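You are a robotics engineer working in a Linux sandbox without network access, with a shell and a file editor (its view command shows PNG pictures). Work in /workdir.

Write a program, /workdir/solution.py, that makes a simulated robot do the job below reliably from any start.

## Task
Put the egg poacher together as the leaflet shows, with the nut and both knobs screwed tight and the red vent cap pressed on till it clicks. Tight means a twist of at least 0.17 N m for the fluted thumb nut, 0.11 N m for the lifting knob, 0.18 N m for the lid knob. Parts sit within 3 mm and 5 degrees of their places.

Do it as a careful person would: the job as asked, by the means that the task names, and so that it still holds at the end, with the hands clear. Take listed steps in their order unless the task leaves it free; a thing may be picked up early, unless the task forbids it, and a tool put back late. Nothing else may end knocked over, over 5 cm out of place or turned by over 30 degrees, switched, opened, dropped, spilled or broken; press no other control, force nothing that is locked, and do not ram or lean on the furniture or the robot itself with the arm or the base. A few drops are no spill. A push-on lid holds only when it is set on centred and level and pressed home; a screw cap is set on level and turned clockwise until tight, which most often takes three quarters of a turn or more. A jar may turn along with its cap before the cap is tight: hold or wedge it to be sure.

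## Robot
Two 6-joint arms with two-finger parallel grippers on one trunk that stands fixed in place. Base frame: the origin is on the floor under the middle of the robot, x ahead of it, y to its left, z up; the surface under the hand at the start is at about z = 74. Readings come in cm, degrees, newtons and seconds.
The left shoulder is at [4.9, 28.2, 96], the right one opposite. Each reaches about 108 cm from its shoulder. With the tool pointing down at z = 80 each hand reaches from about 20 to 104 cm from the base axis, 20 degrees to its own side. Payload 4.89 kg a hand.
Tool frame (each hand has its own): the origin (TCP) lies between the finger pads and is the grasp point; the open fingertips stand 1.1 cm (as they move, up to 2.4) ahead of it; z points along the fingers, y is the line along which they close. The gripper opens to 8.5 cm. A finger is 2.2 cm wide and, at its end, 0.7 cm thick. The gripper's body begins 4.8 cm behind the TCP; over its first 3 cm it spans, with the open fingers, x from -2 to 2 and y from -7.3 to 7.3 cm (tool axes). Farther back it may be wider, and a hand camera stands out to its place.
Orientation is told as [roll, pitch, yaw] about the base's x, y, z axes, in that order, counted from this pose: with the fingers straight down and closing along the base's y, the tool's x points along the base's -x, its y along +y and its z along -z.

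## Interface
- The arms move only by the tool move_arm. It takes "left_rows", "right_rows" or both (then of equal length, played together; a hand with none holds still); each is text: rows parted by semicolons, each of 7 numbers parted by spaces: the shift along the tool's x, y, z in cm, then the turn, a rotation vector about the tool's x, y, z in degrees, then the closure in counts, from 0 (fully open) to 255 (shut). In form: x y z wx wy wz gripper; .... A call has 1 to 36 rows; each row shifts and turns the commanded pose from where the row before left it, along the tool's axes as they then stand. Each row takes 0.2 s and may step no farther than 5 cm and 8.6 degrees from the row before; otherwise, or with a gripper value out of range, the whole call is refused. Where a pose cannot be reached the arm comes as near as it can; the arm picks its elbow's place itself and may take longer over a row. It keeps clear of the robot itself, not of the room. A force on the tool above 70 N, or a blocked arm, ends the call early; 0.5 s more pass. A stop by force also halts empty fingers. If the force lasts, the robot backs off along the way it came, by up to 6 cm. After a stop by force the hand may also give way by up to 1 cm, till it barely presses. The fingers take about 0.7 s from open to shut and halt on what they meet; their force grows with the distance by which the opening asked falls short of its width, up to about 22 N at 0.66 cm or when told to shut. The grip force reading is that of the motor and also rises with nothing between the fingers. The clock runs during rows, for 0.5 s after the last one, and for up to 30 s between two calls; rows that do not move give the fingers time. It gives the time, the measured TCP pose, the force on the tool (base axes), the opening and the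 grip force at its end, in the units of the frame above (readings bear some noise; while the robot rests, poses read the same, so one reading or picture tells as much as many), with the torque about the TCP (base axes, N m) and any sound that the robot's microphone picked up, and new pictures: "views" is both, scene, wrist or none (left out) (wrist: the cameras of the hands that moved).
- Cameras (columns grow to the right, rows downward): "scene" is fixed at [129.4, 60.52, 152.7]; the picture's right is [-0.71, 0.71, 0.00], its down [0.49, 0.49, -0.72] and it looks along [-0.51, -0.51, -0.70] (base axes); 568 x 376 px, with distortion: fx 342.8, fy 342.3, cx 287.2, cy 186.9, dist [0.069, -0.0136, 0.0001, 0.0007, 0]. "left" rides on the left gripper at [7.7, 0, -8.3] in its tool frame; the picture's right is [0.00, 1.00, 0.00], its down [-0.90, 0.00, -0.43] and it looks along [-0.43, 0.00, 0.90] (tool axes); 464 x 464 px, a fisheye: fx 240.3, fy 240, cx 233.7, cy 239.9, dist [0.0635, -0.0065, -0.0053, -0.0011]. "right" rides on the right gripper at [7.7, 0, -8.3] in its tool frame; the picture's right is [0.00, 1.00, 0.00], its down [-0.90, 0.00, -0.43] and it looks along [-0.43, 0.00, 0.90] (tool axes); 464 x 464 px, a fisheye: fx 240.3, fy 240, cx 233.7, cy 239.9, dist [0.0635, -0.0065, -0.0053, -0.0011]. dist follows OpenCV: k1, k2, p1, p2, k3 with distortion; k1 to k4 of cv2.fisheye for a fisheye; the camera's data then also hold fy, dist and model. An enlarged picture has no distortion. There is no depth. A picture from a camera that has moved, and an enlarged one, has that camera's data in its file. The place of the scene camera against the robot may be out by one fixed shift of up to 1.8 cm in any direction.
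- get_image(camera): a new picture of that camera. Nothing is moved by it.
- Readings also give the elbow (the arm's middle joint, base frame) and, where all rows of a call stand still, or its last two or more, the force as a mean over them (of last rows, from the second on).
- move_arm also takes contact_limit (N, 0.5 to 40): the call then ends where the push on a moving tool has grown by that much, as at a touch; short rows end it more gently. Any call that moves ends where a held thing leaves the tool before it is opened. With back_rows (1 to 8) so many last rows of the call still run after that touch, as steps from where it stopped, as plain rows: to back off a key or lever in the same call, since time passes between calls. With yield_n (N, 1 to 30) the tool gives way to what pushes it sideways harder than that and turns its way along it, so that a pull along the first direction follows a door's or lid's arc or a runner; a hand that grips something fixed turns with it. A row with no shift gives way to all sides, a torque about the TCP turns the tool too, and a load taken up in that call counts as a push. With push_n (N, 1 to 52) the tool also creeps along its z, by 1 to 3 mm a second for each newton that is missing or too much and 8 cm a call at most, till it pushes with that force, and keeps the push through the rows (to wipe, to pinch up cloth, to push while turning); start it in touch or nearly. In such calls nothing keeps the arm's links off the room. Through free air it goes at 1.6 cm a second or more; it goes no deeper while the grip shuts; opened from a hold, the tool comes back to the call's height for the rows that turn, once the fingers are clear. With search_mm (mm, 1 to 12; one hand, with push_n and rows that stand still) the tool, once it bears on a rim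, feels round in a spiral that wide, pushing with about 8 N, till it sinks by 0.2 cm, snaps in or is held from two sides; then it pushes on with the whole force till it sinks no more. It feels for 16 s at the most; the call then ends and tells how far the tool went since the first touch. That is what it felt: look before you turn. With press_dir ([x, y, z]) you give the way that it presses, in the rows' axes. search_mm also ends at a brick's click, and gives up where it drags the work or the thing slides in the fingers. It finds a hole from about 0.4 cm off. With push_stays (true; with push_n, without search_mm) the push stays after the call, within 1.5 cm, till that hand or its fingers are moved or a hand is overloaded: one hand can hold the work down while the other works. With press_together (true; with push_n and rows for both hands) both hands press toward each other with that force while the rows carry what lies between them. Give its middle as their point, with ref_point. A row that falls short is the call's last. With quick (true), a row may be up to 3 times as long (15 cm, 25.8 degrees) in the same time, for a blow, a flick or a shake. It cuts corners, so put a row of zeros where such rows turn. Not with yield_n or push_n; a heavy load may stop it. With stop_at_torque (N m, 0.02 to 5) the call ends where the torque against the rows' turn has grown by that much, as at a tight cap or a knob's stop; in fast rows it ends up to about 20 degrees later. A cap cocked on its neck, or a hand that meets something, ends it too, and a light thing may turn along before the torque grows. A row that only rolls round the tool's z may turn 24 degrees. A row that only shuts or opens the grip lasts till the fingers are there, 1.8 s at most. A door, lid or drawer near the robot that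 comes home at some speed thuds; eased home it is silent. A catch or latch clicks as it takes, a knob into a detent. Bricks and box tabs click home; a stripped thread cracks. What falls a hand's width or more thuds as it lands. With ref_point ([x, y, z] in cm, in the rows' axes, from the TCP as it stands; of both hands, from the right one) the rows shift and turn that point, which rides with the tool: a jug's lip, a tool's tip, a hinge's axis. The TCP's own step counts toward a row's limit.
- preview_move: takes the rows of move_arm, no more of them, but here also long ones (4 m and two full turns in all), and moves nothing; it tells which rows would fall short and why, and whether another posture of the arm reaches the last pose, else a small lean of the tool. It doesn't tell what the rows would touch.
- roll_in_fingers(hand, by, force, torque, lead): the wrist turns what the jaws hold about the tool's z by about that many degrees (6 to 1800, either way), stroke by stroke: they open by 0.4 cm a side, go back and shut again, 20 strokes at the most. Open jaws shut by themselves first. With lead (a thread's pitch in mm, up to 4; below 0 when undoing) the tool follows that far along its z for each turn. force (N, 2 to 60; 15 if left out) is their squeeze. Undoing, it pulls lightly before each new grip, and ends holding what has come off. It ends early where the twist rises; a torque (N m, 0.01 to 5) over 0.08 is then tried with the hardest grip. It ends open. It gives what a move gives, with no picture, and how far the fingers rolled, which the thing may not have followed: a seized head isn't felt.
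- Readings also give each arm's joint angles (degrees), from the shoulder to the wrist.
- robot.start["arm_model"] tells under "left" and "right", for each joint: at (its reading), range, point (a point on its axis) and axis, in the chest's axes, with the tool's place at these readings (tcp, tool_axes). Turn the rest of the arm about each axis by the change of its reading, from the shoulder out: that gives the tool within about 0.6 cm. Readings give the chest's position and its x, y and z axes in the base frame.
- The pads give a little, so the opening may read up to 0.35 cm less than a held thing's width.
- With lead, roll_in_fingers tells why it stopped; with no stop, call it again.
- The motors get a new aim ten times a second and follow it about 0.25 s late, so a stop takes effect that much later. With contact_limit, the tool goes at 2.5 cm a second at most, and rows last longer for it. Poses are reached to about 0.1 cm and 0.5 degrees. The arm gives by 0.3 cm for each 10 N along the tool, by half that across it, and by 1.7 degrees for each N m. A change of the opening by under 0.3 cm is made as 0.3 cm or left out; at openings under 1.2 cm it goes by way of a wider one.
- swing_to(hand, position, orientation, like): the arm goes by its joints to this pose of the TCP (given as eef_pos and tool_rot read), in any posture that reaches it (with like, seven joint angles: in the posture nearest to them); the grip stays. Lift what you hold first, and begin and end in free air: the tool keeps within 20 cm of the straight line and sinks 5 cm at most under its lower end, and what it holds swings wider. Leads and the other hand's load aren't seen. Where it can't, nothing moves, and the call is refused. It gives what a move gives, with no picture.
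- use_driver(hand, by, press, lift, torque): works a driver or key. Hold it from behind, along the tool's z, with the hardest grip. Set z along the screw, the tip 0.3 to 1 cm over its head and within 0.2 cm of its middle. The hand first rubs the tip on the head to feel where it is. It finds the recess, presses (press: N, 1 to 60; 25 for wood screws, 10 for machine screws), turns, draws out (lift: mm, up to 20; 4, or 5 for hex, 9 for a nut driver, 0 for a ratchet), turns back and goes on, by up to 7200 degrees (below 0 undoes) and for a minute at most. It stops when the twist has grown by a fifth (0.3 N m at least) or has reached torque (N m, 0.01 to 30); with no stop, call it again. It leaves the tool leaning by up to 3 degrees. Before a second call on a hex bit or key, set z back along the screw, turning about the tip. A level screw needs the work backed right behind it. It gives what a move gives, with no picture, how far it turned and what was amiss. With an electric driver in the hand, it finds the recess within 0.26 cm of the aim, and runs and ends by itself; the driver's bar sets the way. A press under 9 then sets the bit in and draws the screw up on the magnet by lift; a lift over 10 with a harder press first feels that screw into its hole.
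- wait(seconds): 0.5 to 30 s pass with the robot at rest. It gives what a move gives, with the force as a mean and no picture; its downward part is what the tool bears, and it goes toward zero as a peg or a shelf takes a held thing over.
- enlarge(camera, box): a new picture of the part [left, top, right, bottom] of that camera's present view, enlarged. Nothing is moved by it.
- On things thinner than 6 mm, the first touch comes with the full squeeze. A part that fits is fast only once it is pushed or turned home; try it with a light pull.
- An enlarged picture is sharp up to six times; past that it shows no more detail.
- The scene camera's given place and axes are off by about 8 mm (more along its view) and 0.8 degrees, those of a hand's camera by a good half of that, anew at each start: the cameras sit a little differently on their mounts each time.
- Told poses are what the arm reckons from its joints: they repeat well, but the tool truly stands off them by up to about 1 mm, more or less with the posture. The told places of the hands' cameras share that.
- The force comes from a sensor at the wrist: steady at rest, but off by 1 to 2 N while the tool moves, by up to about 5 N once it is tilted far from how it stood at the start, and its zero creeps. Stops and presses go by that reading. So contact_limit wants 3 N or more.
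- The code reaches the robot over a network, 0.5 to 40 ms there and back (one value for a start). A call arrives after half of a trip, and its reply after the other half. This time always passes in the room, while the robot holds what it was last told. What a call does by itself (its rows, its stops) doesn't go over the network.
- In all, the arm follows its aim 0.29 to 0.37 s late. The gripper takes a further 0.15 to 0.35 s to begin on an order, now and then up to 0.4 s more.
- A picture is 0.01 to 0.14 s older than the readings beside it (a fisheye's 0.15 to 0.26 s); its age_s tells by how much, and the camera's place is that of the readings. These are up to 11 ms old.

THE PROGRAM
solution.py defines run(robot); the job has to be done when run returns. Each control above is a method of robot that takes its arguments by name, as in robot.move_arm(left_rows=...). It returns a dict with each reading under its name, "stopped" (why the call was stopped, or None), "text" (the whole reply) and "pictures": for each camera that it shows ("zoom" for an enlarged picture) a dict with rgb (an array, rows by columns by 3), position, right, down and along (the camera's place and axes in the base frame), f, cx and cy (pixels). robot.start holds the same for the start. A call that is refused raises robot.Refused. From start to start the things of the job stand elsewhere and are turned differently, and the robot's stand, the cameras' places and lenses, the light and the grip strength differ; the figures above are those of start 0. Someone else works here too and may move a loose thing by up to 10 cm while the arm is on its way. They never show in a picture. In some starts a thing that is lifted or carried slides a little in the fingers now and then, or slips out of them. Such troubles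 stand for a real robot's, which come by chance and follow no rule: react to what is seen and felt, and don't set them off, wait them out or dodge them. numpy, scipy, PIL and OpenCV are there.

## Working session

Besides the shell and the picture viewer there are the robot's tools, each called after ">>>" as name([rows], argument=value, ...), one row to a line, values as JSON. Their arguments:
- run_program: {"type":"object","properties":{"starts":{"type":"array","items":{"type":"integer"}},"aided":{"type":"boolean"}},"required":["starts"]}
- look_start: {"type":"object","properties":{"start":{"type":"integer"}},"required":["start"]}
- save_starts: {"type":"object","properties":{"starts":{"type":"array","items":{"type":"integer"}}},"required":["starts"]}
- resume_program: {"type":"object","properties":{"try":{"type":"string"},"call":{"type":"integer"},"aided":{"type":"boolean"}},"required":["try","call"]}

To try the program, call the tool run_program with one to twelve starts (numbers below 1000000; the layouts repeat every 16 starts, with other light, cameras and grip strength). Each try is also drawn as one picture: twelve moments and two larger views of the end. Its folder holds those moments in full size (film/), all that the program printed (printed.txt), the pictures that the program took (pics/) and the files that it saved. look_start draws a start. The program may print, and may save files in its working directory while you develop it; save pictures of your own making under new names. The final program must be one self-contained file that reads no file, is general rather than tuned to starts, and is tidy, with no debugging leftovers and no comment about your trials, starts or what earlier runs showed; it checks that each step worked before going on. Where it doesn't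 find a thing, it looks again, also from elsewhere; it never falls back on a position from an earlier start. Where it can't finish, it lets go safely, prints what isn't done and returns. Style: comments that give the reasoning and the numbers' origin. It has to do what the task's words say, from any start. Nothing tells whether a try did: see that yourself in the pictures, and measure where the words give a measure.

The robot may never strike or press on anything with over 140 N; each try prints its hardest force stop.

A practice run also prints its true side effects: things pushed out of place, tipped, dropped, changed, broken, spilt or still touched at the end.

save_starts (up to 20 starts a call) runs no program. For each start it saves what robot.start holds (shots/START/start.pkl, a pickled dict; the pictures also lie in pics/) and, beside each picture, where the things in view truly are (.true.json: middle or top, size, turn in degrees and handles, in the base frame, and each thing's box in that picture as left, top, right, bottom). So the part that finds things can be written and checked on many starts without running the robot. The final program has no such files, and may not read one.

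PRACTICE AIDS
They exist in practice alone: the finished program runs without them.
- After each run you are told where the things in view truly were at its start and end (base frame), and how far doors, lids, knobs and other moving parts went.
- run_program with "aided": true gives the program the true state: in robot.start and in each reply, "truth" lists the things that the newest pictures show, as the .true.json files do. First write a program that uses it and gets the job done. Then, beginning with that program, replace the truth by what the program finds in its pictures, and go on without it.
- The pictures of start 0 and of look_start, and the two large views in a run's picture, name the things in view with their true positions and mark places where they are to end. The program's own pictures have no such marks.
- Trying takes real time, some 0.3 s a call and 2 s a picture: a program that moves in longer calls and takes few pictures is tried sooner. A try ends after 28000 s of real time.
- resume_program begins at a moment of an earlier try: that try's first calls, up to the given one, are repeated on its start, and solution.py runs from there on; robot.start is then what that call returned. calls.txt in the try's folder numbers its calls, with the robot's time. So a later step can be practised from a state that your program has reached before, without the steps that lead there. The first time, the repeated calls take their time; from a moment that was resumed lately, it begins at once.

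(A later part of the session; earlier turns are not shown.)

```bash
cd /workdir && cat src/50_plan.py src/60_work.py build.py
```

```text
# ----------------------------------------------------------------------------
# Planning: which hand takes a part with which grip, and by which way it goes
# ----------------------------------------------------------------------------

LEAST_ROOM = 0.12        # a grip may come this near to other things
WAY_ROOM = 1.5           # and an arm on its way this near
BACK_OFF = 5.0           # the hand looks, and comes in, from this far behind a grip

# goal is where the part is to go; rise is how far above it the hand comes in.
Move = namedtuple("Move", "cost hand grip goal")
Goal = namedtuple("Goal", "poses rise spins")


def raised(poses, height):
    return shift(z=height) @ poses


def place_balls(poses, balls):
    return np.einsum("mij,kj->mki", poses[:, :3, :3], balls[:, :3]) + poses[:, None, :3, 3]


class Planner:
    """Knows the table's height, the parts and the hands."""

    def __init__(self, hands, table):
        self.hands, self.table = hands, table
        self.parts = []
        self.bare = None             # a polygon that is known to be table top
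        self.random = np.random.default_rng(0)

    def room(self, points, radii, skip=()):
        """For each row of balls, the least room to the parts."""
        least = np.full(len(points), 9.0)
        radii = np.broadcast_to(radii, points.shape[:2])
        for part in self.parts:
            if part not in skip:
                far = np.linalg.norm(points - part.middle, axis=2) - radii
                rows, cols = np.nonzero(far < 1.5 * part.kind.shape.radius + 3)
                np.minimum.at(least, rows, part.distance(points[rows, cols]) - radii[rows, cols])
        return least

    def arm_room(self, hand, q, opening, skip=(), load=None):
        """The least room of arm, gripper and load (balls in the tool's frame)."""
        poses, gripper = hand.arm.poses(q), hand_balls(round(opening, 1))
        links, radii = hand.arm.balls(q)
        balls = gripper if load is None else np.vstack([gripper, load])
        points, radii = np.concatenate([links, place_balls(poses, balls)], 1), np.r_[radii, balls[:, 3]]
        least = self.room(points, radii, skip)
        # Grips bring the pads close to the table on purpose; the rest keeps off it.
        height = points[..., 2] - radii - self.table
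        height[:, links.shape[1]:links.shape[1] + PAD_BALLS + 20] += 1.0
        return np.minimum(least, height.min(1))

    def pose_costs(self, hand, poses, opening, skip=(), load=None):
        """Low where the hand has room and reach to spare; infinite where it can't be."""
        q, ok = hand.arm.solve(poses)
        costs = np.full(len(poses), np.inf)
        if ok.any():
            room = self.arm_room(hand, q[ok], opening, skip, load)
            elbow, roll = np.degrees(q[ok, 2]), abs(np.degrees(q[ok, 5]))
            strain = np.maximum(25 - elbow, 0) / 15 + np.maximum(roll - 140, 0) / 25 + roll / 400
            costs[ok] = np.where(room < LEAST_ROOM, np.inf, 2 * np.maximum(1.2 - room, 0) ** 2 + strain)
        return costs

    def column_costs(self, hand, part, grips, tools, backs):
        """The cost of gripping or releasing at tools, coming from backs."""
        costs = np.zeros(len(grips))
        for opening in {g.opening for g in grips}:
            rows = np.array([g.opening == opening for g in grips])
            for share in (0.0, 1.0, 0.5):
                rows &= np.isfinite(costs)
                poses = tools[rows] + share * (backs[rows] - tools[rows])
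                costs[rows] = np.maximum(costs[rows], self.pose_costs(hand, poses, opening, [part]))
        return costs

    def table_costs(self, hand, part, poses, grips):
        """The cost of each grip on the part as it stands on the table at poses."""
        holds = np.array([g.hold for g in grips])
        poses = np.broadcast_to(poses, holds.shape)
        tools = poses @ holds
        backs = tools @ shift(z=-BACK_OFF)
        costs = self.column_costs(hand, part, grips, tools, backs)
        rows = np.isfinite(costs)
        # The camera and the gripper's body must clear the part itself,
        bulk = hand_balls(FULL_OPENING)[-4:]
        own = distance_to(part.kind.body, np.eye(4), place_balls(holds[rows], bulk)) - bulk[:, 3]
        costs[rows] += np.where(own.min(1, initial=9) < 0.3, np.inf, 0)
        # and the part, as it is lifted, the things around it.
        for share in (0.3, 0.65, 1.0):
            rows = np.isfinite(costs)
            lifted = poses[rows] + share * (backs[rows] - tools[rows])
            room = self.room(place_balls(lifted, part.kind.balls), part.kind.balls[:, 3], [part])
            costs[rows] += np.where(room < 0, np.inf, 0.3 * np.maximum(0.8 - room, 0))
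        return costs + [g.lean / 25 for g in grips]

    def goal_costs(self, hand, part, grip, goal):
        """The cost of putting the part into each of the goal's poses."""
        tools = goal.poses @ grip.hold
        costs = self.column_costs(hand, part, [grip] * len(tools), tools, raised(tools, goal.rise))
        if goal.spins:       # the wrist will turn clockwise from here, by strokes
            for angle in (40, 80, 120):
                rows = np.isfinite(costs)
                costs[rows] += 0.2 * self.pose_costs(hand, tools[rows] @ turn(z=angle), grip.opening, [part])
        return costs

    def direct(self, part, pose, goal, hands=None):
        """The best way to take the part from pose straight to its place, or None."""
        best = Move(np.inf, None, None, None)
        grips = [g for g in part.kind.grips if g.fits]
        for hand in hands or self.hands:
            costs = self.table_costs(hand, part, pose, grips)
            for k in np.argsort(costs):
                if costs[k] >= best.cost:
                    break
                after = self.goal_costs(hand, part, grips[k], goal)
                if costs[k] + after.min() < best.cost:
                    best = Move(costs[k] + after.min(), hand, grips[k], goal.poses[after.argmin()])
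        return best if best.hand else None

    def free_spots(self, part, spacing=3.0):
        """Where the part's middle could be set down, whichever way it is turned."""
        corners = self.bare.reshape(-1, 2)
        axes = [np.arange(a, b, spacing) for a, b in zip(corners.min(0), corners.max(0))]
        radius = part.kind.shape.radius
        spots = np.array([(x, y) for x in axes[0] for y in axes[1]
                          if cv2.pointPolygonTest(self.bare, (x, y), True) > radius]).reshape(-1, 2)
        heights = self.table + np.array([0.5, 3, 5.5])
        points = np.array([[(x, y, z) for z in heights] for x, y in spots]).reshape(-1, 3, 3)
        return spots[self.room(points, radius, [part]) > 1.5]

    def set_downs(self, part, pose, spots):
        """For each spot in turn, the best way to move the part there from pose."""
        takes = []
        for hand in self.hands:
            costs = self.table_costs(hand, part, pose, part.kind.grips)
            takes += [(costs[k], hand, part.kind.grips[k]) for k in np.argsort(costs)[:4] if np.isfinite(costs[k])]
        middle = part.kind.shape.middle * [1, 1, 0]
        for x, y in spots:
            poses = np.array([level(x, y, self.table, yaw_of(pose) + a) @ shift(*-middle) for a in range(0, 360, 30)])
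            moves = []
            for cost, hand, grip in takes:
                after = self.table_costs(hand, part, poses, [grip] * len(poses))
                moves += [Move(cost + after[k] + min(k, 12 - k) / 20, hand, grip, poses[k]) for k in np.nonzero(np.isfinite(after))[0]]
            yield sorted(moves, key=lambda move: move.cost)

    def fitters(self, part, goal):
        """The hands that could put the part in its place at all."""
        grips = sorted((g for g in part.kind.grips if g.fits), key=lambda g: g.lean)
        costs = [min(self.goal_costs(hand, part, g, goal).min() + g.lean / 25 for g in grips) for hand in self.hands]
        return [hand for hand, cost in zip(self.hands, costs) if np.isfinite(cost)]

    def detour(self, part, pose, goal, depth=2):
        """The first move of a way that sets the part down and takes it anew:
        from far off it is fetched with leaning fingers, or passed between hands."""
        hands = self.fitters(part, goal)
        if not hands:
            return None
        here = apply(pose, part.kind.shape.middle)[:2]
        spots = self.free_spots(part)
        # Upright fingers reach 90 cm from a shoulder; 80 leaves the elbow high.
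        stretch = np.min([np.linalg.norm(spots - hand.arm.shoulder[:2], axis=1) for hand in hands], 0)
        carry = np.linalg.norm(spots - here, axis=1)
        fetch = np.max([np.linalg.norm(spots - hand.arm.shoulder[:2], axis=1) for hand in self.hands], 0)
        order = np.argsort(carry + 4 * np.maximum(stretch - 80, 0) + (len(hands) == 1) * np.maximum(fetch - 85, 0))
        spots = spots[order][carry[order] > 4][:60]
        found, halfway = [], []
        for moves in self.set_downs(part, pose, spots):
            halfway += moves[:1]
            for move in moves[:3]:
                then = self.direct(part, move.goal, goal, hands)
                if then:
                    found.append(move._replace(cost=move.cost + then.cost))
                    break
            if len(found) >= 5:
                break
        if not found and depth > 1:
            for move in sorted(halfway, key=lambda move: move.cost)[:6]:
                then = self.detour(part, move.goal, goal, depth - 1)
                if then:
                    return move._replace(cost=move.cost + then.cost + 2)
        return min(found, key=lambda move: move.cost, default=None)

    def lifted_posture(self, hand, pose, height):
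        """The posture that far above pose, drawn in toward the shoulder as need be."""
        inward = np.r_[hand.arm.shoulder[:2] - pose[:2, 3], 0]
        poses = np.array([shift(*(inward * k / np.linalg.norm(inward) + height * UP)) @ pose for k in range(0, 16)])
        q, _ = hand.arm.solve(poses)
        return q[np.argmax(q[:, 2] > math.radians(14))]

    def way(self, hand, start, goal, opening, skip=(), load=None):
        """Poses from start to goal. The arm goes by its joints, which keeps it
        within reach, and as low as the things on the table allow."""
        ends, _ = hand.arm.solve(np.array([start, goal]))
        others = [(other.arm.balls(other.posture), hand_balls(FULL_OPENING)[-4:], other.pose) for other in self.hands if other is not hand]

        def room(q):
            least = self.arm_room(hand, q, opening, skip, load)
            (theirs, radii), bulk, pose = others[0]
            theirs, radii = np.vstack([theirs, apply(pose, bulk[:, :3]), pose[:3, 3]]), np.r_[radii, bulk[:, 3], 7]
            ours, our_radii = hand.arm.balls(q)
            ours = np.concatenate([ours, hand.arm.poses(q)[:, None, :3, 3]], 1)
            apart = np.linalg.norm(ours[:, :, None] - theirs, axis=3) - np.r_[our_radii, 10][:, None] - radii
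            return np.minimum(least, apart.min((1, 2)))

        def through(vias):
            knots = np.array([ends[0], *vias, ends[1]])
            poses = hand.arm.poses(knots)
            steps = [math.ceil(max(gap(a, b)[0] / 1.2, np.degrees(abs(qb - qa)).max() / 4, 1))
                     for a, b, qa, qb in zip(poses, poses[1:], knots, knots[1:])]
            return np.vstack([knots[:1]] + [np.linspace(a, b, n + 1)[1:] for a, b, n in zip(knots, knots[1:], steps)])

        def candidates():
            yield []
            for up, down in sorted(itertools.product((0, 3, 7, 12, 18, 26, 34), repeat=2), key=sum)[1:]:
                yield [self.lifted_posture(hand, start, up), self.lifted_posture(hand, goal, down)]
            for _ in range(150):
                vias = [self.lifted_posture(hand, shift(*self.random.normal(0, 7, 2)) @ pose, self.random.uniform(0, 30))
                        for pose in (start, goal)]
                for via in vias:
                    via[3:5] *= self.random.random()
                    via[5] = ends[0, 5] + (ends[1, 5] - ends[0, 5]) * self.random.random()
                yield vias

        at_ends = room(ends) - 0.1
        for vias in candidates():
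            q = through(vias)
            poses = hand.arm.poses(q)
            # Near a cramped end the room asked for grows from what that end has.
            from_ends = [np.linalg.norm(poses[:, :3, 3] - pose[:3, 3], axis=1) for pose in (start, goal)]
            needed = np.minimum(WAY_ROOM, np.min([a + 0.15 * np.maximum(d - 2, 0) for a, d in zip(at_ends, from_ends)], 0))
            if (room(q[::4]) >= needed[::4]).all() and (room(q) >= needed).all():
                return poses
        return None


# ----------------------------------------------------------------------------
# Moving about, and measuring where things are
# ----------------------------------------------------------------------------

class Worker(Planner):
    def rest_pose(self, hand):
        """Out to its own side and high, where it hides nothing and leaves the other hand the table."""
        return tool_pose((48, math.copysign(58, hand.arm.shoulder[1]), self.table + 38), 0)

    def load_of(self, hand):
        if not hand.part:
            return None
        balls = hand.part.kind.balls.copy()
        balls[:, :3] = apply(inv(hand.hold), balls[:, :3])
        return balls

    def travel(self, hand, goal, opening=None):
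        """Brings a hand to goal by a free way; the other one makes room first."""
        for other in self.hands:
            if other is not hand and gap(other.pose, self.rest_pose(other))[0] > 3:
                self.drive(other, self.rest_pose(other), other.opening)
        self.drive(hand, goal, hand.opening if opening is None else opening)

    def drive(self, hand, goal, opening):
        way = self.way(hand, hand.pose, goal, max(opening, hand.opening), [hand.part], self.load_of(hand))
        if way is None:
            raise Trouble("there is no free way")
        if not hand.part:
            hand.set_closure(opening)
        reply = hand.play(paced(way, 3.0 if hand.part else 4.0), still=2)
        if reply["stopped"]:
            raise Trouble(f"the {hand.name} arm was stopped: {reply['stopped']}")

    def viewpoint(self, hand, point, yaw, lean, distance):
        """The tool's pose that has point in the middle of the picture."""
        pose = tool_pose((0, 0, 0), yaw, lean)
        camera = pose @ hand.camera
        return shift(*(point - distance * camera[:3, 2] - camera[:3, 3])) @ pose

    def calibrate(self, hand):
        """Measures how the camera sits on its mount, by looking at one part
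        from five sides. The part's foot also gives the table's height."""
        orbit = [(-110, 0, 1.15), (-55, 20, 0.9), (0, -20, 1.1), (55, 15, 0.9), (110, 0, 1.15)]
        tours = []
        for part in self.parts:
            if part.kind in (PLATE, CUP) and not part.fitted:
                heading = math.degrees(math.atan2(*(part.middle - hand.arm.shoulder)[1::-1]))
                distance = 20 + part.kind.shape.radius
                poses = np.array([self.viewpoint(hand, part.middle, heading + a, lean, distance * k) for a, lean, k in orbit])
                costs = self.pose_costs(hand, poses, FULL_OPENING)
                tours.append((np.minimum(costs, 3).sum(), part, poses[np.isfinite(costs)]))
        for _, part, poses in sorted(tours, key=lambda tour: tour[0])[:3]:
            views = []
            for pose in poses:
                self.travel(hand, pose, FULL_OPENING)
                views.append(hand.close_up(apply(part.pose, part.kind.shape.corners), 1.5))
            mount, pose, share = fit_mount(part.kind.shape, views, part.pose)
            if share > 0.5 and len(views) >= 3:
                hand.mount, part.pose = mount, pose
                return pose[2, 3]
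        raise Trouble(f"the {hand.name} camera could not be calibrated")


import sys,glob
s=''.join(open(f).read() for f in sorted(glob.glob('/workdir/src/[0-9]*.py'))).rstrip()+'\n'
for f in sys.argv[1:]: s+=open('/workdir/dev/'+f+'.py').read()
open('/workdir/solution.py','w').write(s)
compile(s,'solution.py','exec')
```

```bash
cd /workdir && cat dev/hook.py dev/xl.py dev/x6.py dev/lib.py dev/tp.py dev/truth.py dev/mont.py dev/lay.py
```

```text
# ======================= DEV HOOK =======================
import sys, os, pickle, json, time
class Tap:
    def __init__(s, robot):
        s.r = robot; s.start = robot.start; s.Refused = robot.Refused; s.n = 0; s.log = open('log.txt', 'w', buffering=1); s.t = 0; s.rec = []
    def __getattr__(s, name):
        def f(**k):
            t0 = time.time()
            r = getattr(s.r, name)(**k); s.n += 1; s.t = r.get('t', s.t); s.last = r
            h = k.get('hand') or ('left' if 'left_rows' in k else 'right' if 'right_rows' in k else None)
            o = {a: b for a, b in k.items() if not a.endswith('_rows')}
            n = len(k[h + '_rows'].split(';')) if name == 'move_arm' else ''
            x = ''
            if h: x = f"{h[0]} p{r[h+'_eef_pos']} r{r[h+'_tool_rot']} F{r[h+'_contact_force']} T{r[h+'_wrist_torque']} op{r[h+'_opening']}".replace(', ', ' ')
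            extra = ''
            if name not in ('enlarge', 'get_image'):
                extra = ' | '.join(l for l in r['text'].split('\n') if l and not l.startswith(('left joints','right joints','left_', 'right_', 't:', 'chest', 'truth')))[:400]
            say(f"  #{s.n} t{s.t} {name}{n} {o or ''} {x} {extra}")
            s.rec.append((name, k, {a: ({c: {d: e for d, e in p.items() if d != 'rgb'} for c, p in b.items()} if a == 'pictures' else b) for a, b in r.items()}))
            return r
        return f
def say(*a):
    print(*a, file=TAP.log)
def pp(T): return f"({T[0,3]:.2f} {T[1,3]:.2f} {T[2,3]:.2f} y{yaw_of(T):.1f} t{tilt_of(T):.1f})"
def p6(T): return '[' + ' '.join(f'{v:.2f}' for v in six_of(T)) + ']'
KIND = {'poacher pan':PAN,'pan handle':HANDLE,'three-armed trivet':TRIVET,'cup plate':PLATE,'poaching cup':CUP,'poacher lid':LID,'finger guard':GUARD,'fluted thumb nut':NUT,'lifting knob':LIFTING_KNOB,'lid knob':LID_KNOB,'vent cap':CAP,'leaflet':LEAFLET}
def true_pose(t):
    k=KIND[t['name']];T=level(t['centre'][0],t['centre'][1],t['foot_top_z'][0],t['yaw'])
    if k is PAN: return T@shift(-2.8)
    if k is HANDLE: return T@shift(-7.8)
    if k is TRIVET: return T@shift(0,-1.98)
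    if k is LID: return T@turn(z=-90)
    if k is LEAFLET: return T@turn(z=-90)@shift(9.55)
    if k is LIFTING_KNOB: return T@turn(z=30)
    return T
def overlay(view, items, tag):
    im = cv2.convertScaleAbs(np.ascontiguousarray(view.rgb[:, :, ::-1]), alpha=1.3)
    for (shape, pose), col in zip(items, [(0,255,0),(255,0,255),(255,255,0),(0,255,255)]*4):
        for u in view.outline(shape, pose, 300)[1]: im[int(round(u[1])), int(round(u[0]))] = col
    cv2.putText(im, tag, (3, 14), 0, 0.5, (0, 255, 255), 1)
    cv2.imwrite(f'ov_{TAP.n:03d}_{tag.split()[0]}.jpg', im)
def measure(W,hand,part,focus=None,span=1.5,sigma=ON_TABLE,others=(),tag=''):
    pts=apply(part.pose,part.kind.shape.corners if focus is None else focus)
    v=hand.close_up(pts,span*0.7)
    if hand.part is part: v.blinds=v.blinds[:7]
    v.blinds+=[(s,o.pose) for o in others for s in o.kind.shape.solids]
    p=part.pose
    if span>0.5: p,sc=search(part.kind.shape,v,[p],span)
    p,share=fit(part.kind.shape,[v],p,sigma)
    say('measure',tag,part.kind.name,pp(p),'moved',p6(inv(part.pose)@p),f'share {share:.2f}')
    overlay(v,[(part.kind.shape,p)],tag+' '+part.kind.name+f' {share:.2f}')
    part.pose=p
    return share
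IN_HAND=np.array([.3,.3,.05,2,2,3])
def take(W,part,move):
    hand,grip=move.hand,move.grip
    say('TAKE',part.kind.name,hand.name,'lean',grip.lean,'cost',move.cost)
    W.travel(hand,part.pose@grip.hold@shift(z=-BACK_OFF),grip.opening)
    measure(W,hand,part,tag='pre')
    tool=part.pose@grip.hold
    hand.settle(tool@shift(z=-BACK_OFF+1))
    r=hand.line(tool,0.5,contact_limit=6)
    if r['stopped']: raise Trouble('touch')
    if gap(hand.pose,tool)[0]>0.15: hand.settle(tool)
    hand.move_fingers(0)
    measure(W,hand,part,span=0.5,tag='grip')
    hand.part,hand.grip,hand.hold=part,grip,inv(part.pose)@hand.pose
    say('hold vs grip',p6(inv(grip.hold)@hand.hold))
    hand.line(tool@shift(z=-BACK_OFF),0.8)
def inhand(W,hand):
    part=hand.part;part.pose=hand.pose@inv(hand.hold)
    measure(W,hand,part,span=0.5,sigma=IN_HAND,tag='held')
    hand.hold=inv(part.pose)@hand.pose
def let_go(W,hand,up=5):
    part=hand.part;part.pose=hand.pose@inv(hand.hold);part.fitted=True
    hand.move_fingers(hand.grip.opening);hand.part=None
    hand.line(raised(hand.aim,up),0.8,still=2)
def save(W,name):
    pickle.dump(([(h.mount,h.closure,W.parts.index(h.part) if h.part else None,h.grip and tuple(h.grip),h.hold,h.first_view.lens,h.camera) for h in W.hands],[(p.kind.name,p.pose,p.fitted) for p in W.parts],W.table),open(f'state_{name}.pkl','wb'))
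    say('SAVED',name,TAP.n);print('saved',name,TAP.n)
def restore(robot,f,s):
    hs,ps,table=pickle.load(open('/workdir/runs/'+f,'rb'))
    st=pickle.load(open(f'/workdir/shots/{s}/start.pkl','rb'))
    now=robot.wait(seconds=0.5)
    robot.start={**st,**{k:v for k,v in now.items() if k!='pictures'}}
    hands=[Hand(robot,n) for n in('left','right')]
    W=Worker(hands,table);K={k.name:k for k in KIND.values()}
    for n,p,ft in ps: W.parts.append(Part(K[n],p));W.parts[-1].fitted=ft
    for h,(m,c,i,g,hold,lens,cam) in zip(hands,hs):
        h.mount,h.closure,h.grip,h.hold,h.camera=m,c,g and Grip(*g),hold,cam
        h.part=None if i is None else W.parts[i]
    return W
def the(W,k): return [p for p in W.parts if p.kind is k][0]
ANY=np.array([turn(z=a) for a in range(0,360,15)])
def bring(W,kind,base,seats,rise,spins=False,focus=None,others=()):
    cands=[p for p in W.parts if p.kind is kind and not p.fitted]
    g=Goal(base.pose@np.array(seats),rise,spins)
    move,part=min([(m,p) for p in cands if (m:=W.direct(p,p.pose,g))],key=lambda x:x[0].cost)
    seat=inv(base.pose)@move.goal;hand=move.hand
    take(W,part,move)
    W.travel(hand,raised(base.pose@seat@hand.hold,rise))
    inhand(W,hand)
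    measure(W,hand,base,focus,span=0.8,others=others,tag='base')
    return hand,part,seat
def lower(W,hand,goal,entry,below=0.2):
    hand.settle(raised(goal@hand.hold,entry+0.4))
    r=hand.line(raised(hand.aim,-(entry+0.4+below)),max(0.1,(entry+0.4+below)/35),contact_limit=TOUCH)
    say('LOWERED; part vs goal',p6(inv(goal)@hand.pose@inv(hand.hold)))
def run(robot):
    global TAP
    TAP=robot=Tap(robot)
    hands=[Hand(robot,n) for n in('left','right')]
    W=Worker(hands,74.)
    S=int(os.getcwd().split('start')[-1]);T={}
    for c in ['scene','left','right']:
        for t in json.load(open(f'/workdir/shots/{S%16}/pics/000_{c}.true.json'))['things']: T[(t['name'],tuple(t['centre']))]=t
    parts=[Part(KIND[t['name']],true_pose(t)) for t in T.values() if t['name'] in KIND]
    W.parts=[Part(Kind('unknown',Shape([block(22,130,-90,90,0,27)]),[box(22,130,90,0,27)],0),shift(z=74))]
    data=[];done=set()
    def keep(v,tag): data.append((tag,v.lens,cv2.imencode('.png',v.rgb)[1],h.name,h.pose.copy(),h.opening))
    for h,s in zip(hands,(1,-1)):
        for x,y,z in((60,12,110),(84,12,106),(84,42,106),(58,45,108)):
            W.travel(h,tool_pose((x,y*s,z),0),FULL_OPENING)
            v=h.picture();keep(v,'raw')
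            for i,p in enumerate(parts):
                d=p.middle-v.pose[:3,3]
                if i not in done and p.kind is not LEAFLET and -16<d[0]<(12 if x<70 else 40) and abs(d[1])<(17 if y<20 else 32) and v.unhidden(apply(p.pose,p.kind.shape.corners[::7])).all():
                    done.add(i);keep(h.close_up(apply(p.pose,p.kind.shape.corners),1.5),i)
    W.parts=parts
    for h in hands[::-1]: z=W.calibrate(h);print(h.name,round(z,3),p6(h.mount))
    pickle.dump((data,[(p.kind.name,p.pose) for p in parts],{h.name:h.mount for h in hands},robot.start['pictures']),open(f'/workdir/dev/survey/{S}.pkl','wb'))
import sys,glob,json,os
sys.path.insert(0,'/workdir/dev')
for f in sorted(glob.glob('/workdir/src/[0-8]*.py')): exec(compile(open(f).read(),f,'exec'))
from mont import mont
from scipy.spatial import cKDTree
def load(f):
    d=json.load(open(f.replace('.png','.json')))
    d={k:(np.array(v) if isinstance(v,list) else v) for k,v in d.items()}
    d['rgb']=np.ascontiguousarray(cv2.imread(f)[:,:,::-1])
    return d
def draw(view,items,gain=1.3,col=(0,255,0),count=500):
    im=cv2.convertScaleAbs(np.ascontiguousarray(view.rgb[:,:,::-1]),alpha=gain)
    for shape,pose in items:
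        p,uv,n=view.outline(shape,pose,count)
        for u in uv: 
            im[int(round(u[1])),int(round(u[0]))]=col
    return im
def fitdims(make,par,free,views,pose,sigma=ANY_HEIGHT,mount=None,reaches=(14,10,7,5,4,3,3,2.5),sp=0.3):
    par=dict(par);first=pose;p0=dict(par)
    for reach in reaches:
        sh=make(**par);pert=[make(**{**par,k:par[k]+0.01}) for k in free]
        O=[];W=[];J=[]
        for v in views:
            if mount is not None: v.pose=v.told@mount
            o,w,a,b=edge_terms(sh,v,pose,reach)
            if not len(o): continue
            pts,uv,n=v.outline(sh,pose,400)
            eye=apply(inv(pose),v.pose[:3,3]);cols=[]
            for s2 in pert:
                q,al=s2.edge_points(eye,0.01);d,i=cKDTree(q).query(pts)
                cols.append(np.where(d<0.03,((v.pixels(apply(pose,q[i]))-uv)*n).sum(1)/0.01,0))
            O.append(o);W.append(w);J.append(np.c_[a,b,np.array(cols).T.reshape(len(o),-1)])
        O,W,J=map(np.concatenate,(O,W,J))
        sg=np.r_[sigma,[0.5 if mount is not None else 1e-5]*6,[sp]*len(free)]
        st=robust_step(O,W,J,reach,sg,np.r_[six_of(inv(first)@pose),six_of(mount) if mount is not None else np.zeros(6),[par[k]-p0[k] for k in free]])
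        pose=pose@nudge(st[:6])
        if mount is not None: mount=mount@nudge(st[6:12])
        for k,d in zip(free,st[12:]): par[k]+=d
    print({k:round(float(par[k]),3) for k in free},'pose',pose[:3,3].round(3),round(yaw_of(pose),2),'share',np.mean(W*(abs(O)<1.3)).round(2),'med',np.median(abs(O[W>.5])).round(2), '' if mount is None else six_of(mount).round(3))
    return par,pose,mount
from lib import *
from truth import *
import time
KIND={'poacher pan':PAN,'pan handle':HANDLE,'three-armed trivet':TRIVET,'cup plate':PLATE,'poaching cup':CUP,'poacher lid':LID,'finger guard':GUARD,'fluted thumb nut':NUT,'lifting knob':LIFTING_KNOB,'lid knob':LID_KNOB,'vent cap':CAP,'leaflet':LEAFLET}
def true_pose(t):
    k=KIND[t['name']];T=level(t['centre'][0],t['centre'][1],t['foot_top_z'][0],t['yaw'])
    if k is PAN: return T@shift(-2.8)
    if k is HANDLE: return T@shift(-7.8)
    if k is TRIVET: return T@shift(0,-1.98)
    if k is LID: return T@turn(z=-90)
    if k is LEAFLET: return T@turn(z=-90)@shift(9.55)
    if k is LIFTING_KNOB: return T@turn(z=30)
    return T
class FakeHand:
    def __init__(s,n,d):
        s.name=n;s.arm=Arm(d['arm_model'][n],shift(0,0,96));s.pose=tool_pose((48,58*(1 if n=='left' else -1),112),0);s.posture=s.arm.solve(s.pose)[0]
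def goals(pan,kind,free=HOLES):
    any_=np.array([turn(z=a) for a in range(0,360,15)])
    lid=pan@level(0,0,6.3,VENT)
    if kind is HANDLE: return Goal(np.array([pan@shift(11.1,0,4.6)]),4.5,False)
    if kind is NUT: return Goal(pan@shift(13.6,0,6.2)@any_,3.5,True)
    if kind is TRIVET: return Goal(np.array([pan@level(0,0,.3,a) for a in(0,120,240)]),8.5,False)
    if kind is PLATE: return Goal(np.array([pan@level(0,0,3.5,a) for a in(0,90,180,270)]),5.5,False)
    if kind is LIFTING_KNOB: return Goal(pan@shift(0,0,5.3)@any_,4,True)
    if kind is CUP: return Goal(np.array([pan@level(0,0,1.2,a)@shift(5.2) for a in free]),8,False)
    if kind is LID: return Goal(np.array([lid]),4,False)
    if kind is GUARD: return Goal(lid@shift(0,0,4.8)@any_,5,False)
    if kind is LID_KNOB: return Goal(lid@shift(0,0,6)@any_,4,True)
    if kind is CAP: return Goal(lid@shift(6,0,3)@any_,4,False)
def sim(s,parts=None):
    d=start(s);hands=[FakeHand(n,d) for n in('left','right')]
    P=Planner(hands,74.);P.parts=parts or [Part(KIND[t['name']],true_pose(t)) for t in truth(s)]
    P.bare=cv2.convexHull(np.vstack([apply(p.pose,p.kind.shape.corners)[:,:2] for p in P.parts]).astype(np.float32))
    pan=[p for p in P.parts if p.kind is PAN][0];out=[];free=list(HOLES);t0=time.time()
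    def do(part,m,rise=None):
        h=m.hand;a=part.pose@m.grip.hold@shift(z=-BACK_OFF)
        b=m.goal@m.grip.hold;b=raised(b,rise) if rise else b@shift(z=-BACK_OFF)
        w1=P.way(h,h.pose,a,m.grip.opening)
        load=part.kind.balls.copy();load[:,:3]=apply(inv(m.grip.hold),load[:,:3])
        w2=P.way(h,a,b,m.grip.width,[part],load)
        part.pose=m.goal
        return f"{h.name[0].upper()}{m.grip.lean or ''}"+('!w1' if w1 is None else '')+('!w2' if w2 is None else '')
    for kind in [HANDLE,NUT,TRIVET,PLATE,LIFTING_KNOB,CUP,CUP,CUP,CUP,LID,GUARD,LID_KNOB,CAP]:
        g=goals(pan.pose,kind,free);txt=kind.name[:6]+':'
        for _ in range(4):
            cands=[p for p in P.parts if p.kind is kind and not p.fitted]
            ms=[(m,p) for p in cands if (m:=P.direct(p,p.pose,g))]
            if ms:
                m,p=min(ms,key=lambda x:x[0].cost);txt+=do(p,m,g.rise)+(f'({m.cost:.1f})' if m.cost>3 else '');p.fitted=True
                if kind is CUP: free.pop(int(np.argmin([flat_gap(a,m.goal) for a in g.poses])))
                break
            for p in cands:
                m=P.detour(p,p.pose,g)
                if m: break
            if not m:
                txt+='FAIL'+('fit' if not P.fitters(p,g) else '')+str(p.pose[:2,3].round());p.fitted=True;p.pose=g.poses[0]
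                if kind is CUP: free.pop(0)
                break
            txt+=do(p,m)+(f'({m.cost:.1f})' if m.cost>6 else '')+'>'
        out.append(txt)
    print(s,' '.join(out),f'{time.time()-t0:.0f}s',flush=True)
if __name__=='__main__':
    d=start(0)
    for n in('left','right'):
        a=Arm(d['arm_model'][n],shift(0,0,96));T=shift(*d[n+'_eef_pos']);T[:3,:3]=Rotation.from_euler('xyz',d[n+'_tool_rot'],degrees=True).as_matrix()@TOOL_DOWN[:3,:3]
        T=T@turn(10,20,30);q,ok=a.solve(T);print(np.degrees(a.solve(T@inv(turn(10,20,30)))[0]).round(1),gap(a.poses(q),T))
    for s in map(int,sys.argv[1:]): sim(s)
import json,pickle,numpy as np
def truth(s):
    T={}
    for c in ['scene','left','right']:
        for t in json.load(open(f'/workdir/shots/{s}/pics/000_{c}.true.json'))['things']:
            T[(t['name'],tuple(t['centre']))]=t
    return list(T.values())
def start(s): return pickle.load(open(f'/workdir/shots/{s}/start.pkl','rb'))
SH={'poacher pan':'pan','pan handle':'handle','three-armed trivet':'trivet','cup plate':'plate','poaching cup':'cup','poacher lid':'lid','finger guard':'guard','fluted thumb nut':'nut','lifting knob':'lift','lid knob':'knob','vent cap':'cap','leaflet':'leaflet'}
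import sys,cv2,numpy as np
def mont(files,cols,out,size=None):
    ims=[cv2.imread(f) if isinstance(f,str) else f for f in files]
    if size: ims=[cv2.resize(i,(size,int(size*i.shape[0]/i.shape[1])),interpolation=cv2.INTER_AREA) for i in ims]
    h=max(i.shape[0] for i in ims);w=max(i.shape[1] for i in ims)
    rows=(len(ims)+cols-1)//cols
    M=np.zeros((rows*h,cols*w,3),np.uint8)
    for k,i in enumerate(ims):
        M[k//cols*h:k//cols*h+i.shape[0],k%cols*w:k%cols*w+i.shape[1]]=i
    cv2.imwrite(out,M)
if __name__=='__main__':
    mont(sys.argv[4:],int(sys.argv[2]),sys.argv[1],int(sys.argv[3]) or None)
from tp import *
ims=[]
for s in range(16):
    im=np.full((300,440,3),255,np.uint8)
    def px(p): return (int(220-p[1]*2.7),int(300-(p[0]-15)*2.7))
    for t in truth(s):
        k=KIND[t['name']];T=true_pose(t)
        for so in k.shape.solids:
            h=cv2.convexHull(np.array([px(p) for p in apply(T,so.corners)]))
            col={CUP:(0,180,255),CAP:(0,0,255),LIFTING_KNOB:(255,0,0),LEAFLET:(0,160,0),HANDLE:(0,0,0),LID_KNOB:(0,0,0),GUARD:(60,60,60),NUT:(200,0,200)}.get(k,(150,150,150))
            cv2.polylines(im,[h],True,col,1,cv2.LINE_AA)
    for y in(42,-42): cv2.circle(im,px((6,y)),int(92*2.7),(220,220,220),1)
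    cv2.putText(im,str(s),(5,20),0,0.7,(0,0,0),2);cv2.rectangle(im,(0,0),(439,299),(0,0,0),1)
    ims.append(im)
mont(ims,4,'/workdir/pics/lay16.png')
```

View /workdir/start0/pics/000_scene.png

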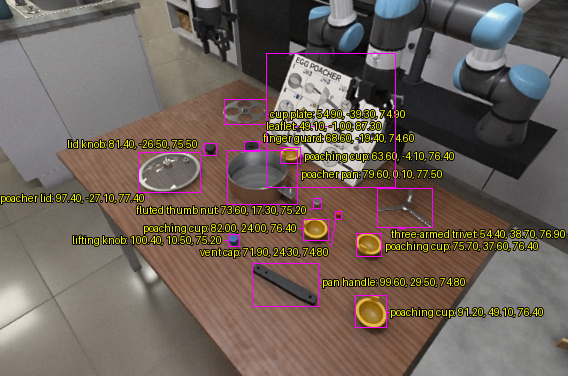

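View /workdir/pics/lay16.png

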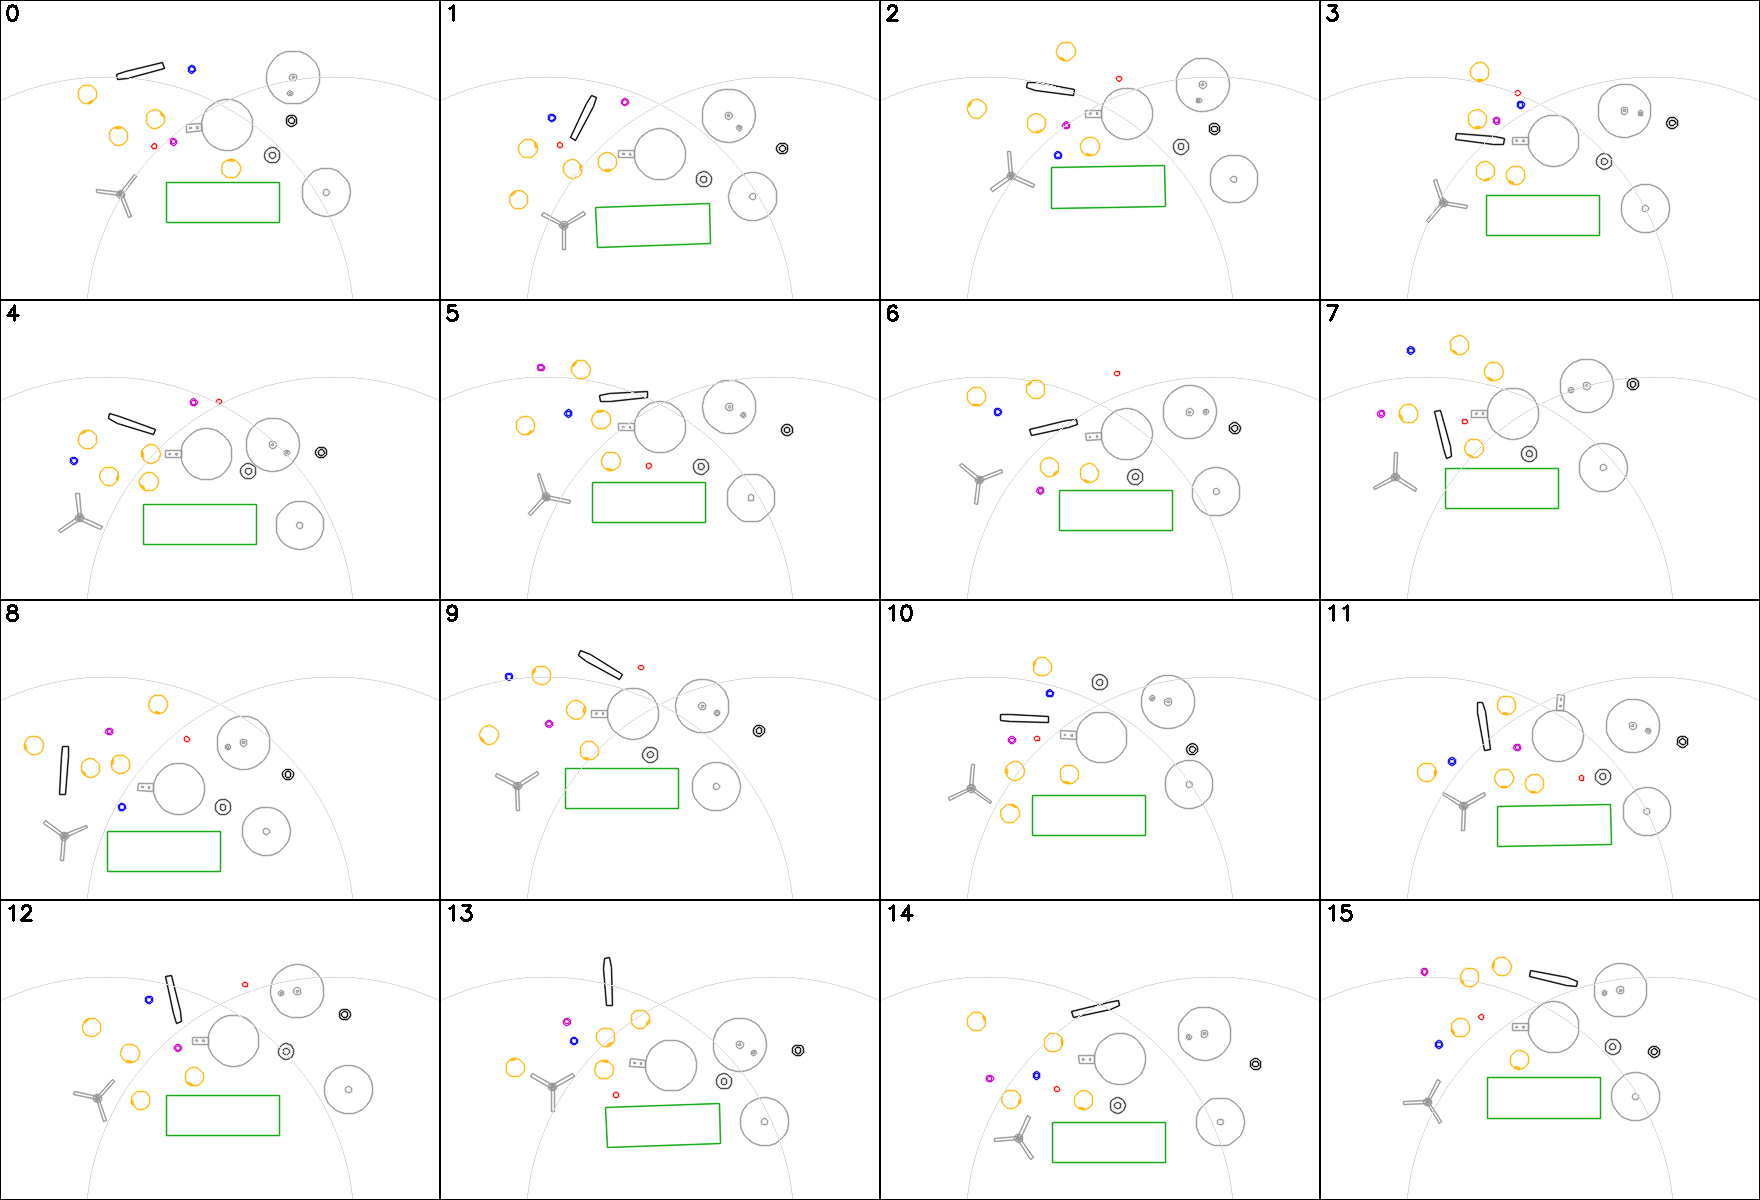

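```bash
cd /workdir && ls runs/015_start19 runs/015_start19/pics | head -120; cat runs/015_start19/printed.txt | tail; cut -c1-200 runs/015_start19/log.txt | tail -50
```

```text
runs/015_start19:
calls.txt
film
film.png
log.txt
pics
printed.txt
solution.py

runs/015_start19/pics:
000_left.json
000_left.png
000_right.json
000_right.png
000_scene.json
000_scene.png
004_left.json
004_left.png
005_zoom.json
005_zoom.png
006_zoom.json
006_zoom.png
008_left.json
008_left.png
009_zoom.json
009_zoom.png
010_zoom.json
010_zoom.png
011_zoom.json
011_zoom.png
012_zoom.json
012_zoom.png
013_zoom.json
013_zoom.png
014_zoom.json
014_zoom.png
015_zoom.json
015_zoom.png
018_left.json
018_left.png
020_left.json
020_left.png
021_zoom.json
021_zoom.png
025_right.json
025_right.png
028_right.json
028_right.png
029_zoom.json
029_zoom.png
032_right.json
032_right.png
033_zoom.json
033_zoom.png
034_zoom.json
034_zoom.png
036_right.json
036_right.png
037_zoom.json
037_zoom.png
040_zoom.json
040_zoom.png
044_zoom.json
044_zoom.png
046_zoom.json
046_zoom.png
049_zoom.json
049_zoom.png
051_zoom.json
051_zoom.png
056_zoom.json
056_zoom.png
058_zoom.json
058_zoom.png
061_zoom.json
061_zoom.png
063_zoom.json
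063_zoom.png
066_zoom.json
066_zoom.png
069_zoom.json
069_zoom.png
071_zoom.json
071_zoom.png
074_zoom.json
074_zoom.png
076_zoom.json
076_zoom.png
079_zoom.json
079_zoom.png
082_zoom.json
082_zoom.png
084_zoom.json
084_zoom.png
087_zoom.json
087_zoom.png
089_zoom.json
089_zoom.png
  File "<frozen runpy>", line 203, in _run_module_as_main
  File "<frozen runpy>", line 88, in _run_code
  File "solution.py", line 1197, in run
    for h in hands[::-1]: z=W.calibrate(h);print(h.name,round(z,3),p6(h.mount))
                            ~~~~~~~~~~~^^^
  File "solution.py", line 1133, in calibrate
    raise Trouble(f"the {hand.name} camera could not be calibrated")
<run_path>.Trouble: the left camera could not be calibrated
  #23 t29.6 move_arm13  r p[83.92 -12.03 105.97] r[0.0 0.0 0.0] F[-1.2 -0.6 -0.2] T[0.07 -0.17 0.0] op8.53 
  #24 t29.6 get_image {'camera': 'right'}  
  #25 t29.6 enlarge {'camera': 'right', 'box': [120, 34, 198, 112]}  
  #26 t35.5 move_arm26  r p[84.04 -41.97 106.02] r[0.0 0.0 0.0] F[-1.2 -0.5 0.3] T[0.05 -0.16 0.0] op8.53 
  #27 t35.5 get_image {'camera': 'right'}  
  #28 t35.5 enlarge {'camera': 'right', 'box': [229, 118, 358, 247]}  
  #29 t35.5 enlarge {'camera': 'right', 'box': [149, 120, 227, 198]}  
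  #30 t39.1 move_arm14  r p[58.0 -44.96 107.95] r[0.0 0.0 0.0] F[-0.5 -0.4 0.1] T[0.05 -0.06 0.01] op8.53 
  #31 t39.1 get_image {'camera': 'right'}  
  #32 t39.1 enlarge {'camera': 'right', 'box': [208, 63, 328, 183]}  
  #33 t44.1 move_arm20  r p[50.69 -32.61 96.6] r[0.1 -0.2 -106.0] F[0.3 -1.4 0.0] T[0.2 0.03 -0.02] op8.53 
  #34 t44.1 enlarge {'camera': 'right', 'box': [160, 158, 305, 303]}  
  #35 t52.2 move_arm36  r p[43.54 -32.4 87.96] r[0.2 -20.0 -51.0] F[-1.6 -0.5 -0.9] T[0.03 -0.26 0.09] op8.53 
  #36 t53.0 move_arm1  r p[43.54 -32.4 87.96] r[0.2 -20.0 -51.0] F[-1.6 -0.6 -0.6] T[0.05 -0.24 0.08] op8.53 
  #37 t53.0 enlarge {'camera': 'right', 'box': [139, 127, 326, 314]}  
  #38 t56.7 move_arm15  r p[50.2 -38.92 96.08] r[-0.2 20.0 4.0] F[-0.2 -0.1 1.9] T[0.0 -0.11 -0.02] op8.53 
  #39 t56.7 enlarge {'camera': 'right', 'box': [158, 162, 309, 313]}  
  #40 t60.4 move_arm15  r p[45.19 -45.23 88.64] r[0.0 -14.9 59.0] F[0.6 -0.1 -0.5] T[-0.01 0.08 0.02] op8.53 
  #41 t60.4 enlarge {'camera': 'right', 'box': [140, 128, 327, 315]}  
  #42 t63.9 move_arm14  r p[51.65 -45.09 96.47] r[0.1 -0.3 113.8] F[-0.5 -0.6 -0.3] T[0.05 -0.08 -0.02] op8.53 
  #43 t63.9 enlarge {'camera': 'right', 'box': [160, 158, 306, 304]}  
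  #44 t69.4 move_arm21  r p[48.01 -58.02 112.04] r[0.1 0.0 -0.2] F[-0.8 0.2 -0.4] T[-0.04 -0.11 -0.02] op8.53 
  #45 t75.1 move_arm25  l p[64.47 11.82 94.43] r[0.0 0.0 -141.0] F[0.1 0.7 0.2] T[-0.08 0.03 -0.01] op8.53 
  #46 t75.1 enlarge {'camera': 'left', 'box': [190, 192, 276, 278]}  
  #47 t78.6 move_arm14  l p[60.75 14.6 87.87] r[0.2 -20.1 -86.3] F[-0.6 0.1 0.2] T[0.0 -0.07 -0.01] op8.53 
  #48 t78.6 enlarge {'camera': 'left', 'box': [177, 173, 289, 285]}  
  #49 t82.5 move_arm16  l p[62.71 8.06 93.72] r[-0.4 20.0 -30.9] F[0.4 1.1 -0.2] T[-0.14 0.09 0.08] op8.53 
  #50 t82.5 enlarge {'camera': 'left', 'box': [190, 194, 279, 283]}  
  #51 t86.2 move_arm15  l p[56.93 7.1 88.25] r[0.0 -15.2 24.2] F[0.2 0.2 0.2] T[0.01 0.03 -0.02] op8.53 
  #52 t86.2 enlarge {'camera': 'left', 'box': [177, 174, 289, 286]}  
  #53 t89.7 move_arm14  l p[60.44 4.81 94.41] r[-0.1 -0.1 79.0] F[-0.4 0.4 -0.2] T[-0.05 -0.05 -0.03] op8.53 
  #54 t89.7 enlarge {'camera': 'left', 'box': [191, 191, 277, 277]}  
  #55 t97.8 move_arm34  l p[65.56 23.56 94.4] r[0.0 0.1 -130.9] F[-0.3 0.5 0.1] T[-0.05 -0.07 -0.01] op8.53 
  #56 t97.8 enlarge {'camera': 'left', 'box': [190, 195, 276, 281]}  
  #57 t101.3 move_arm14  l p[61.36 25.68 87.84] r[-0.2 -19.8 -75.7] F[-0.5 1.1 0.2] T[-0.12 -0.08 -0.03] op8.53 
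  #58 t101.3 enlarge {'camera': 'left', 'box': [177, 174, 288, 285]}  
  #59 t105.2 move_arm16  l p[64.46 19.64 93.68] r[0.0 20.1 -21.0] F[-0.3 0.7 -0.6] T[-0.1 -0.01 0.05] op8.53 
  #60 t105.2 enlarge {'camera': 'left', 'box': [188, 194, 277, 283]}  
  #61 t108.9 move_arm15  l p[58.93 17.62 88.27] r[0.0 -15.1 33.9] F[-0.1 0.2 0.3] T[-0.02 -0.01 -0.01] op8.53 
  #62 t108.9 enlarge {'camera': 'left', 'box': [177, 174, 289, 286]}  
  #63 t112.4 move_arm14  l p[62.76 15.95 94.39] r[0.0 -0.1 88.8] F[-0.1 0.6 0.5] T[-0.09 -0.03 -0.02] op8.53 
  #64 t112.4 enlarge {'camera': 'left', 'box': [191, 191, 278, 278]}  
  #65 t120.7 move_arm35  l p[84.39 26.82 94.39] r[-0.1 -0.2 -123.9] F[-0.7 0.6 0.5] T[-0.1 -0.12 -0.01] op8.53 
  #66 t120.7 enlarge {'camera': 'left', 'box': [191, 193, 276, 278]}  
  #67 t124.2 move_arm14  l p[79.91 28.38 87.81] r[-0.1 -20.0 -69.0] F[-0.5 0.9 0.7] T[-0.08 -0.03 -0.04] op8.53 
  #68 t124.2 enlarge {'camera': 'left', 'box': [176, 173, 289, 286]}  
  #69 t129.1 move_arm21  l p[78.56 20.05 88.29] r[0.1 -15.3 41.1] F[-0.4 0.6 0.2] T[-0.08 -0.04 -0.08] op8.53 
  #70 t129.1 enlarge {'camera': 'left', 'box': [178, 173, 290, 285]}  
  #71 t132.6 move_arm14  l p[82.52 18.92 94.37] r[0.2 -0.3 96.0] F[-0.6 0.2 -0.5] T[-0.03 -0.09 -0.02] op8.53 
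  #72 t132.6 enlarge {'camera': 'left', 'box': [190, 191, 277, 278]}  
```

```bash
cd /workdir && python3 dev/mont.py pics/m.png 5 300 $(ls runs/015_start19/pics/*zoom.png | tail -19 | head -10) runs/015_start19/pics/{004_left,008_left,018_left,028_right,032_right}.png
```

```text
(no output)
```

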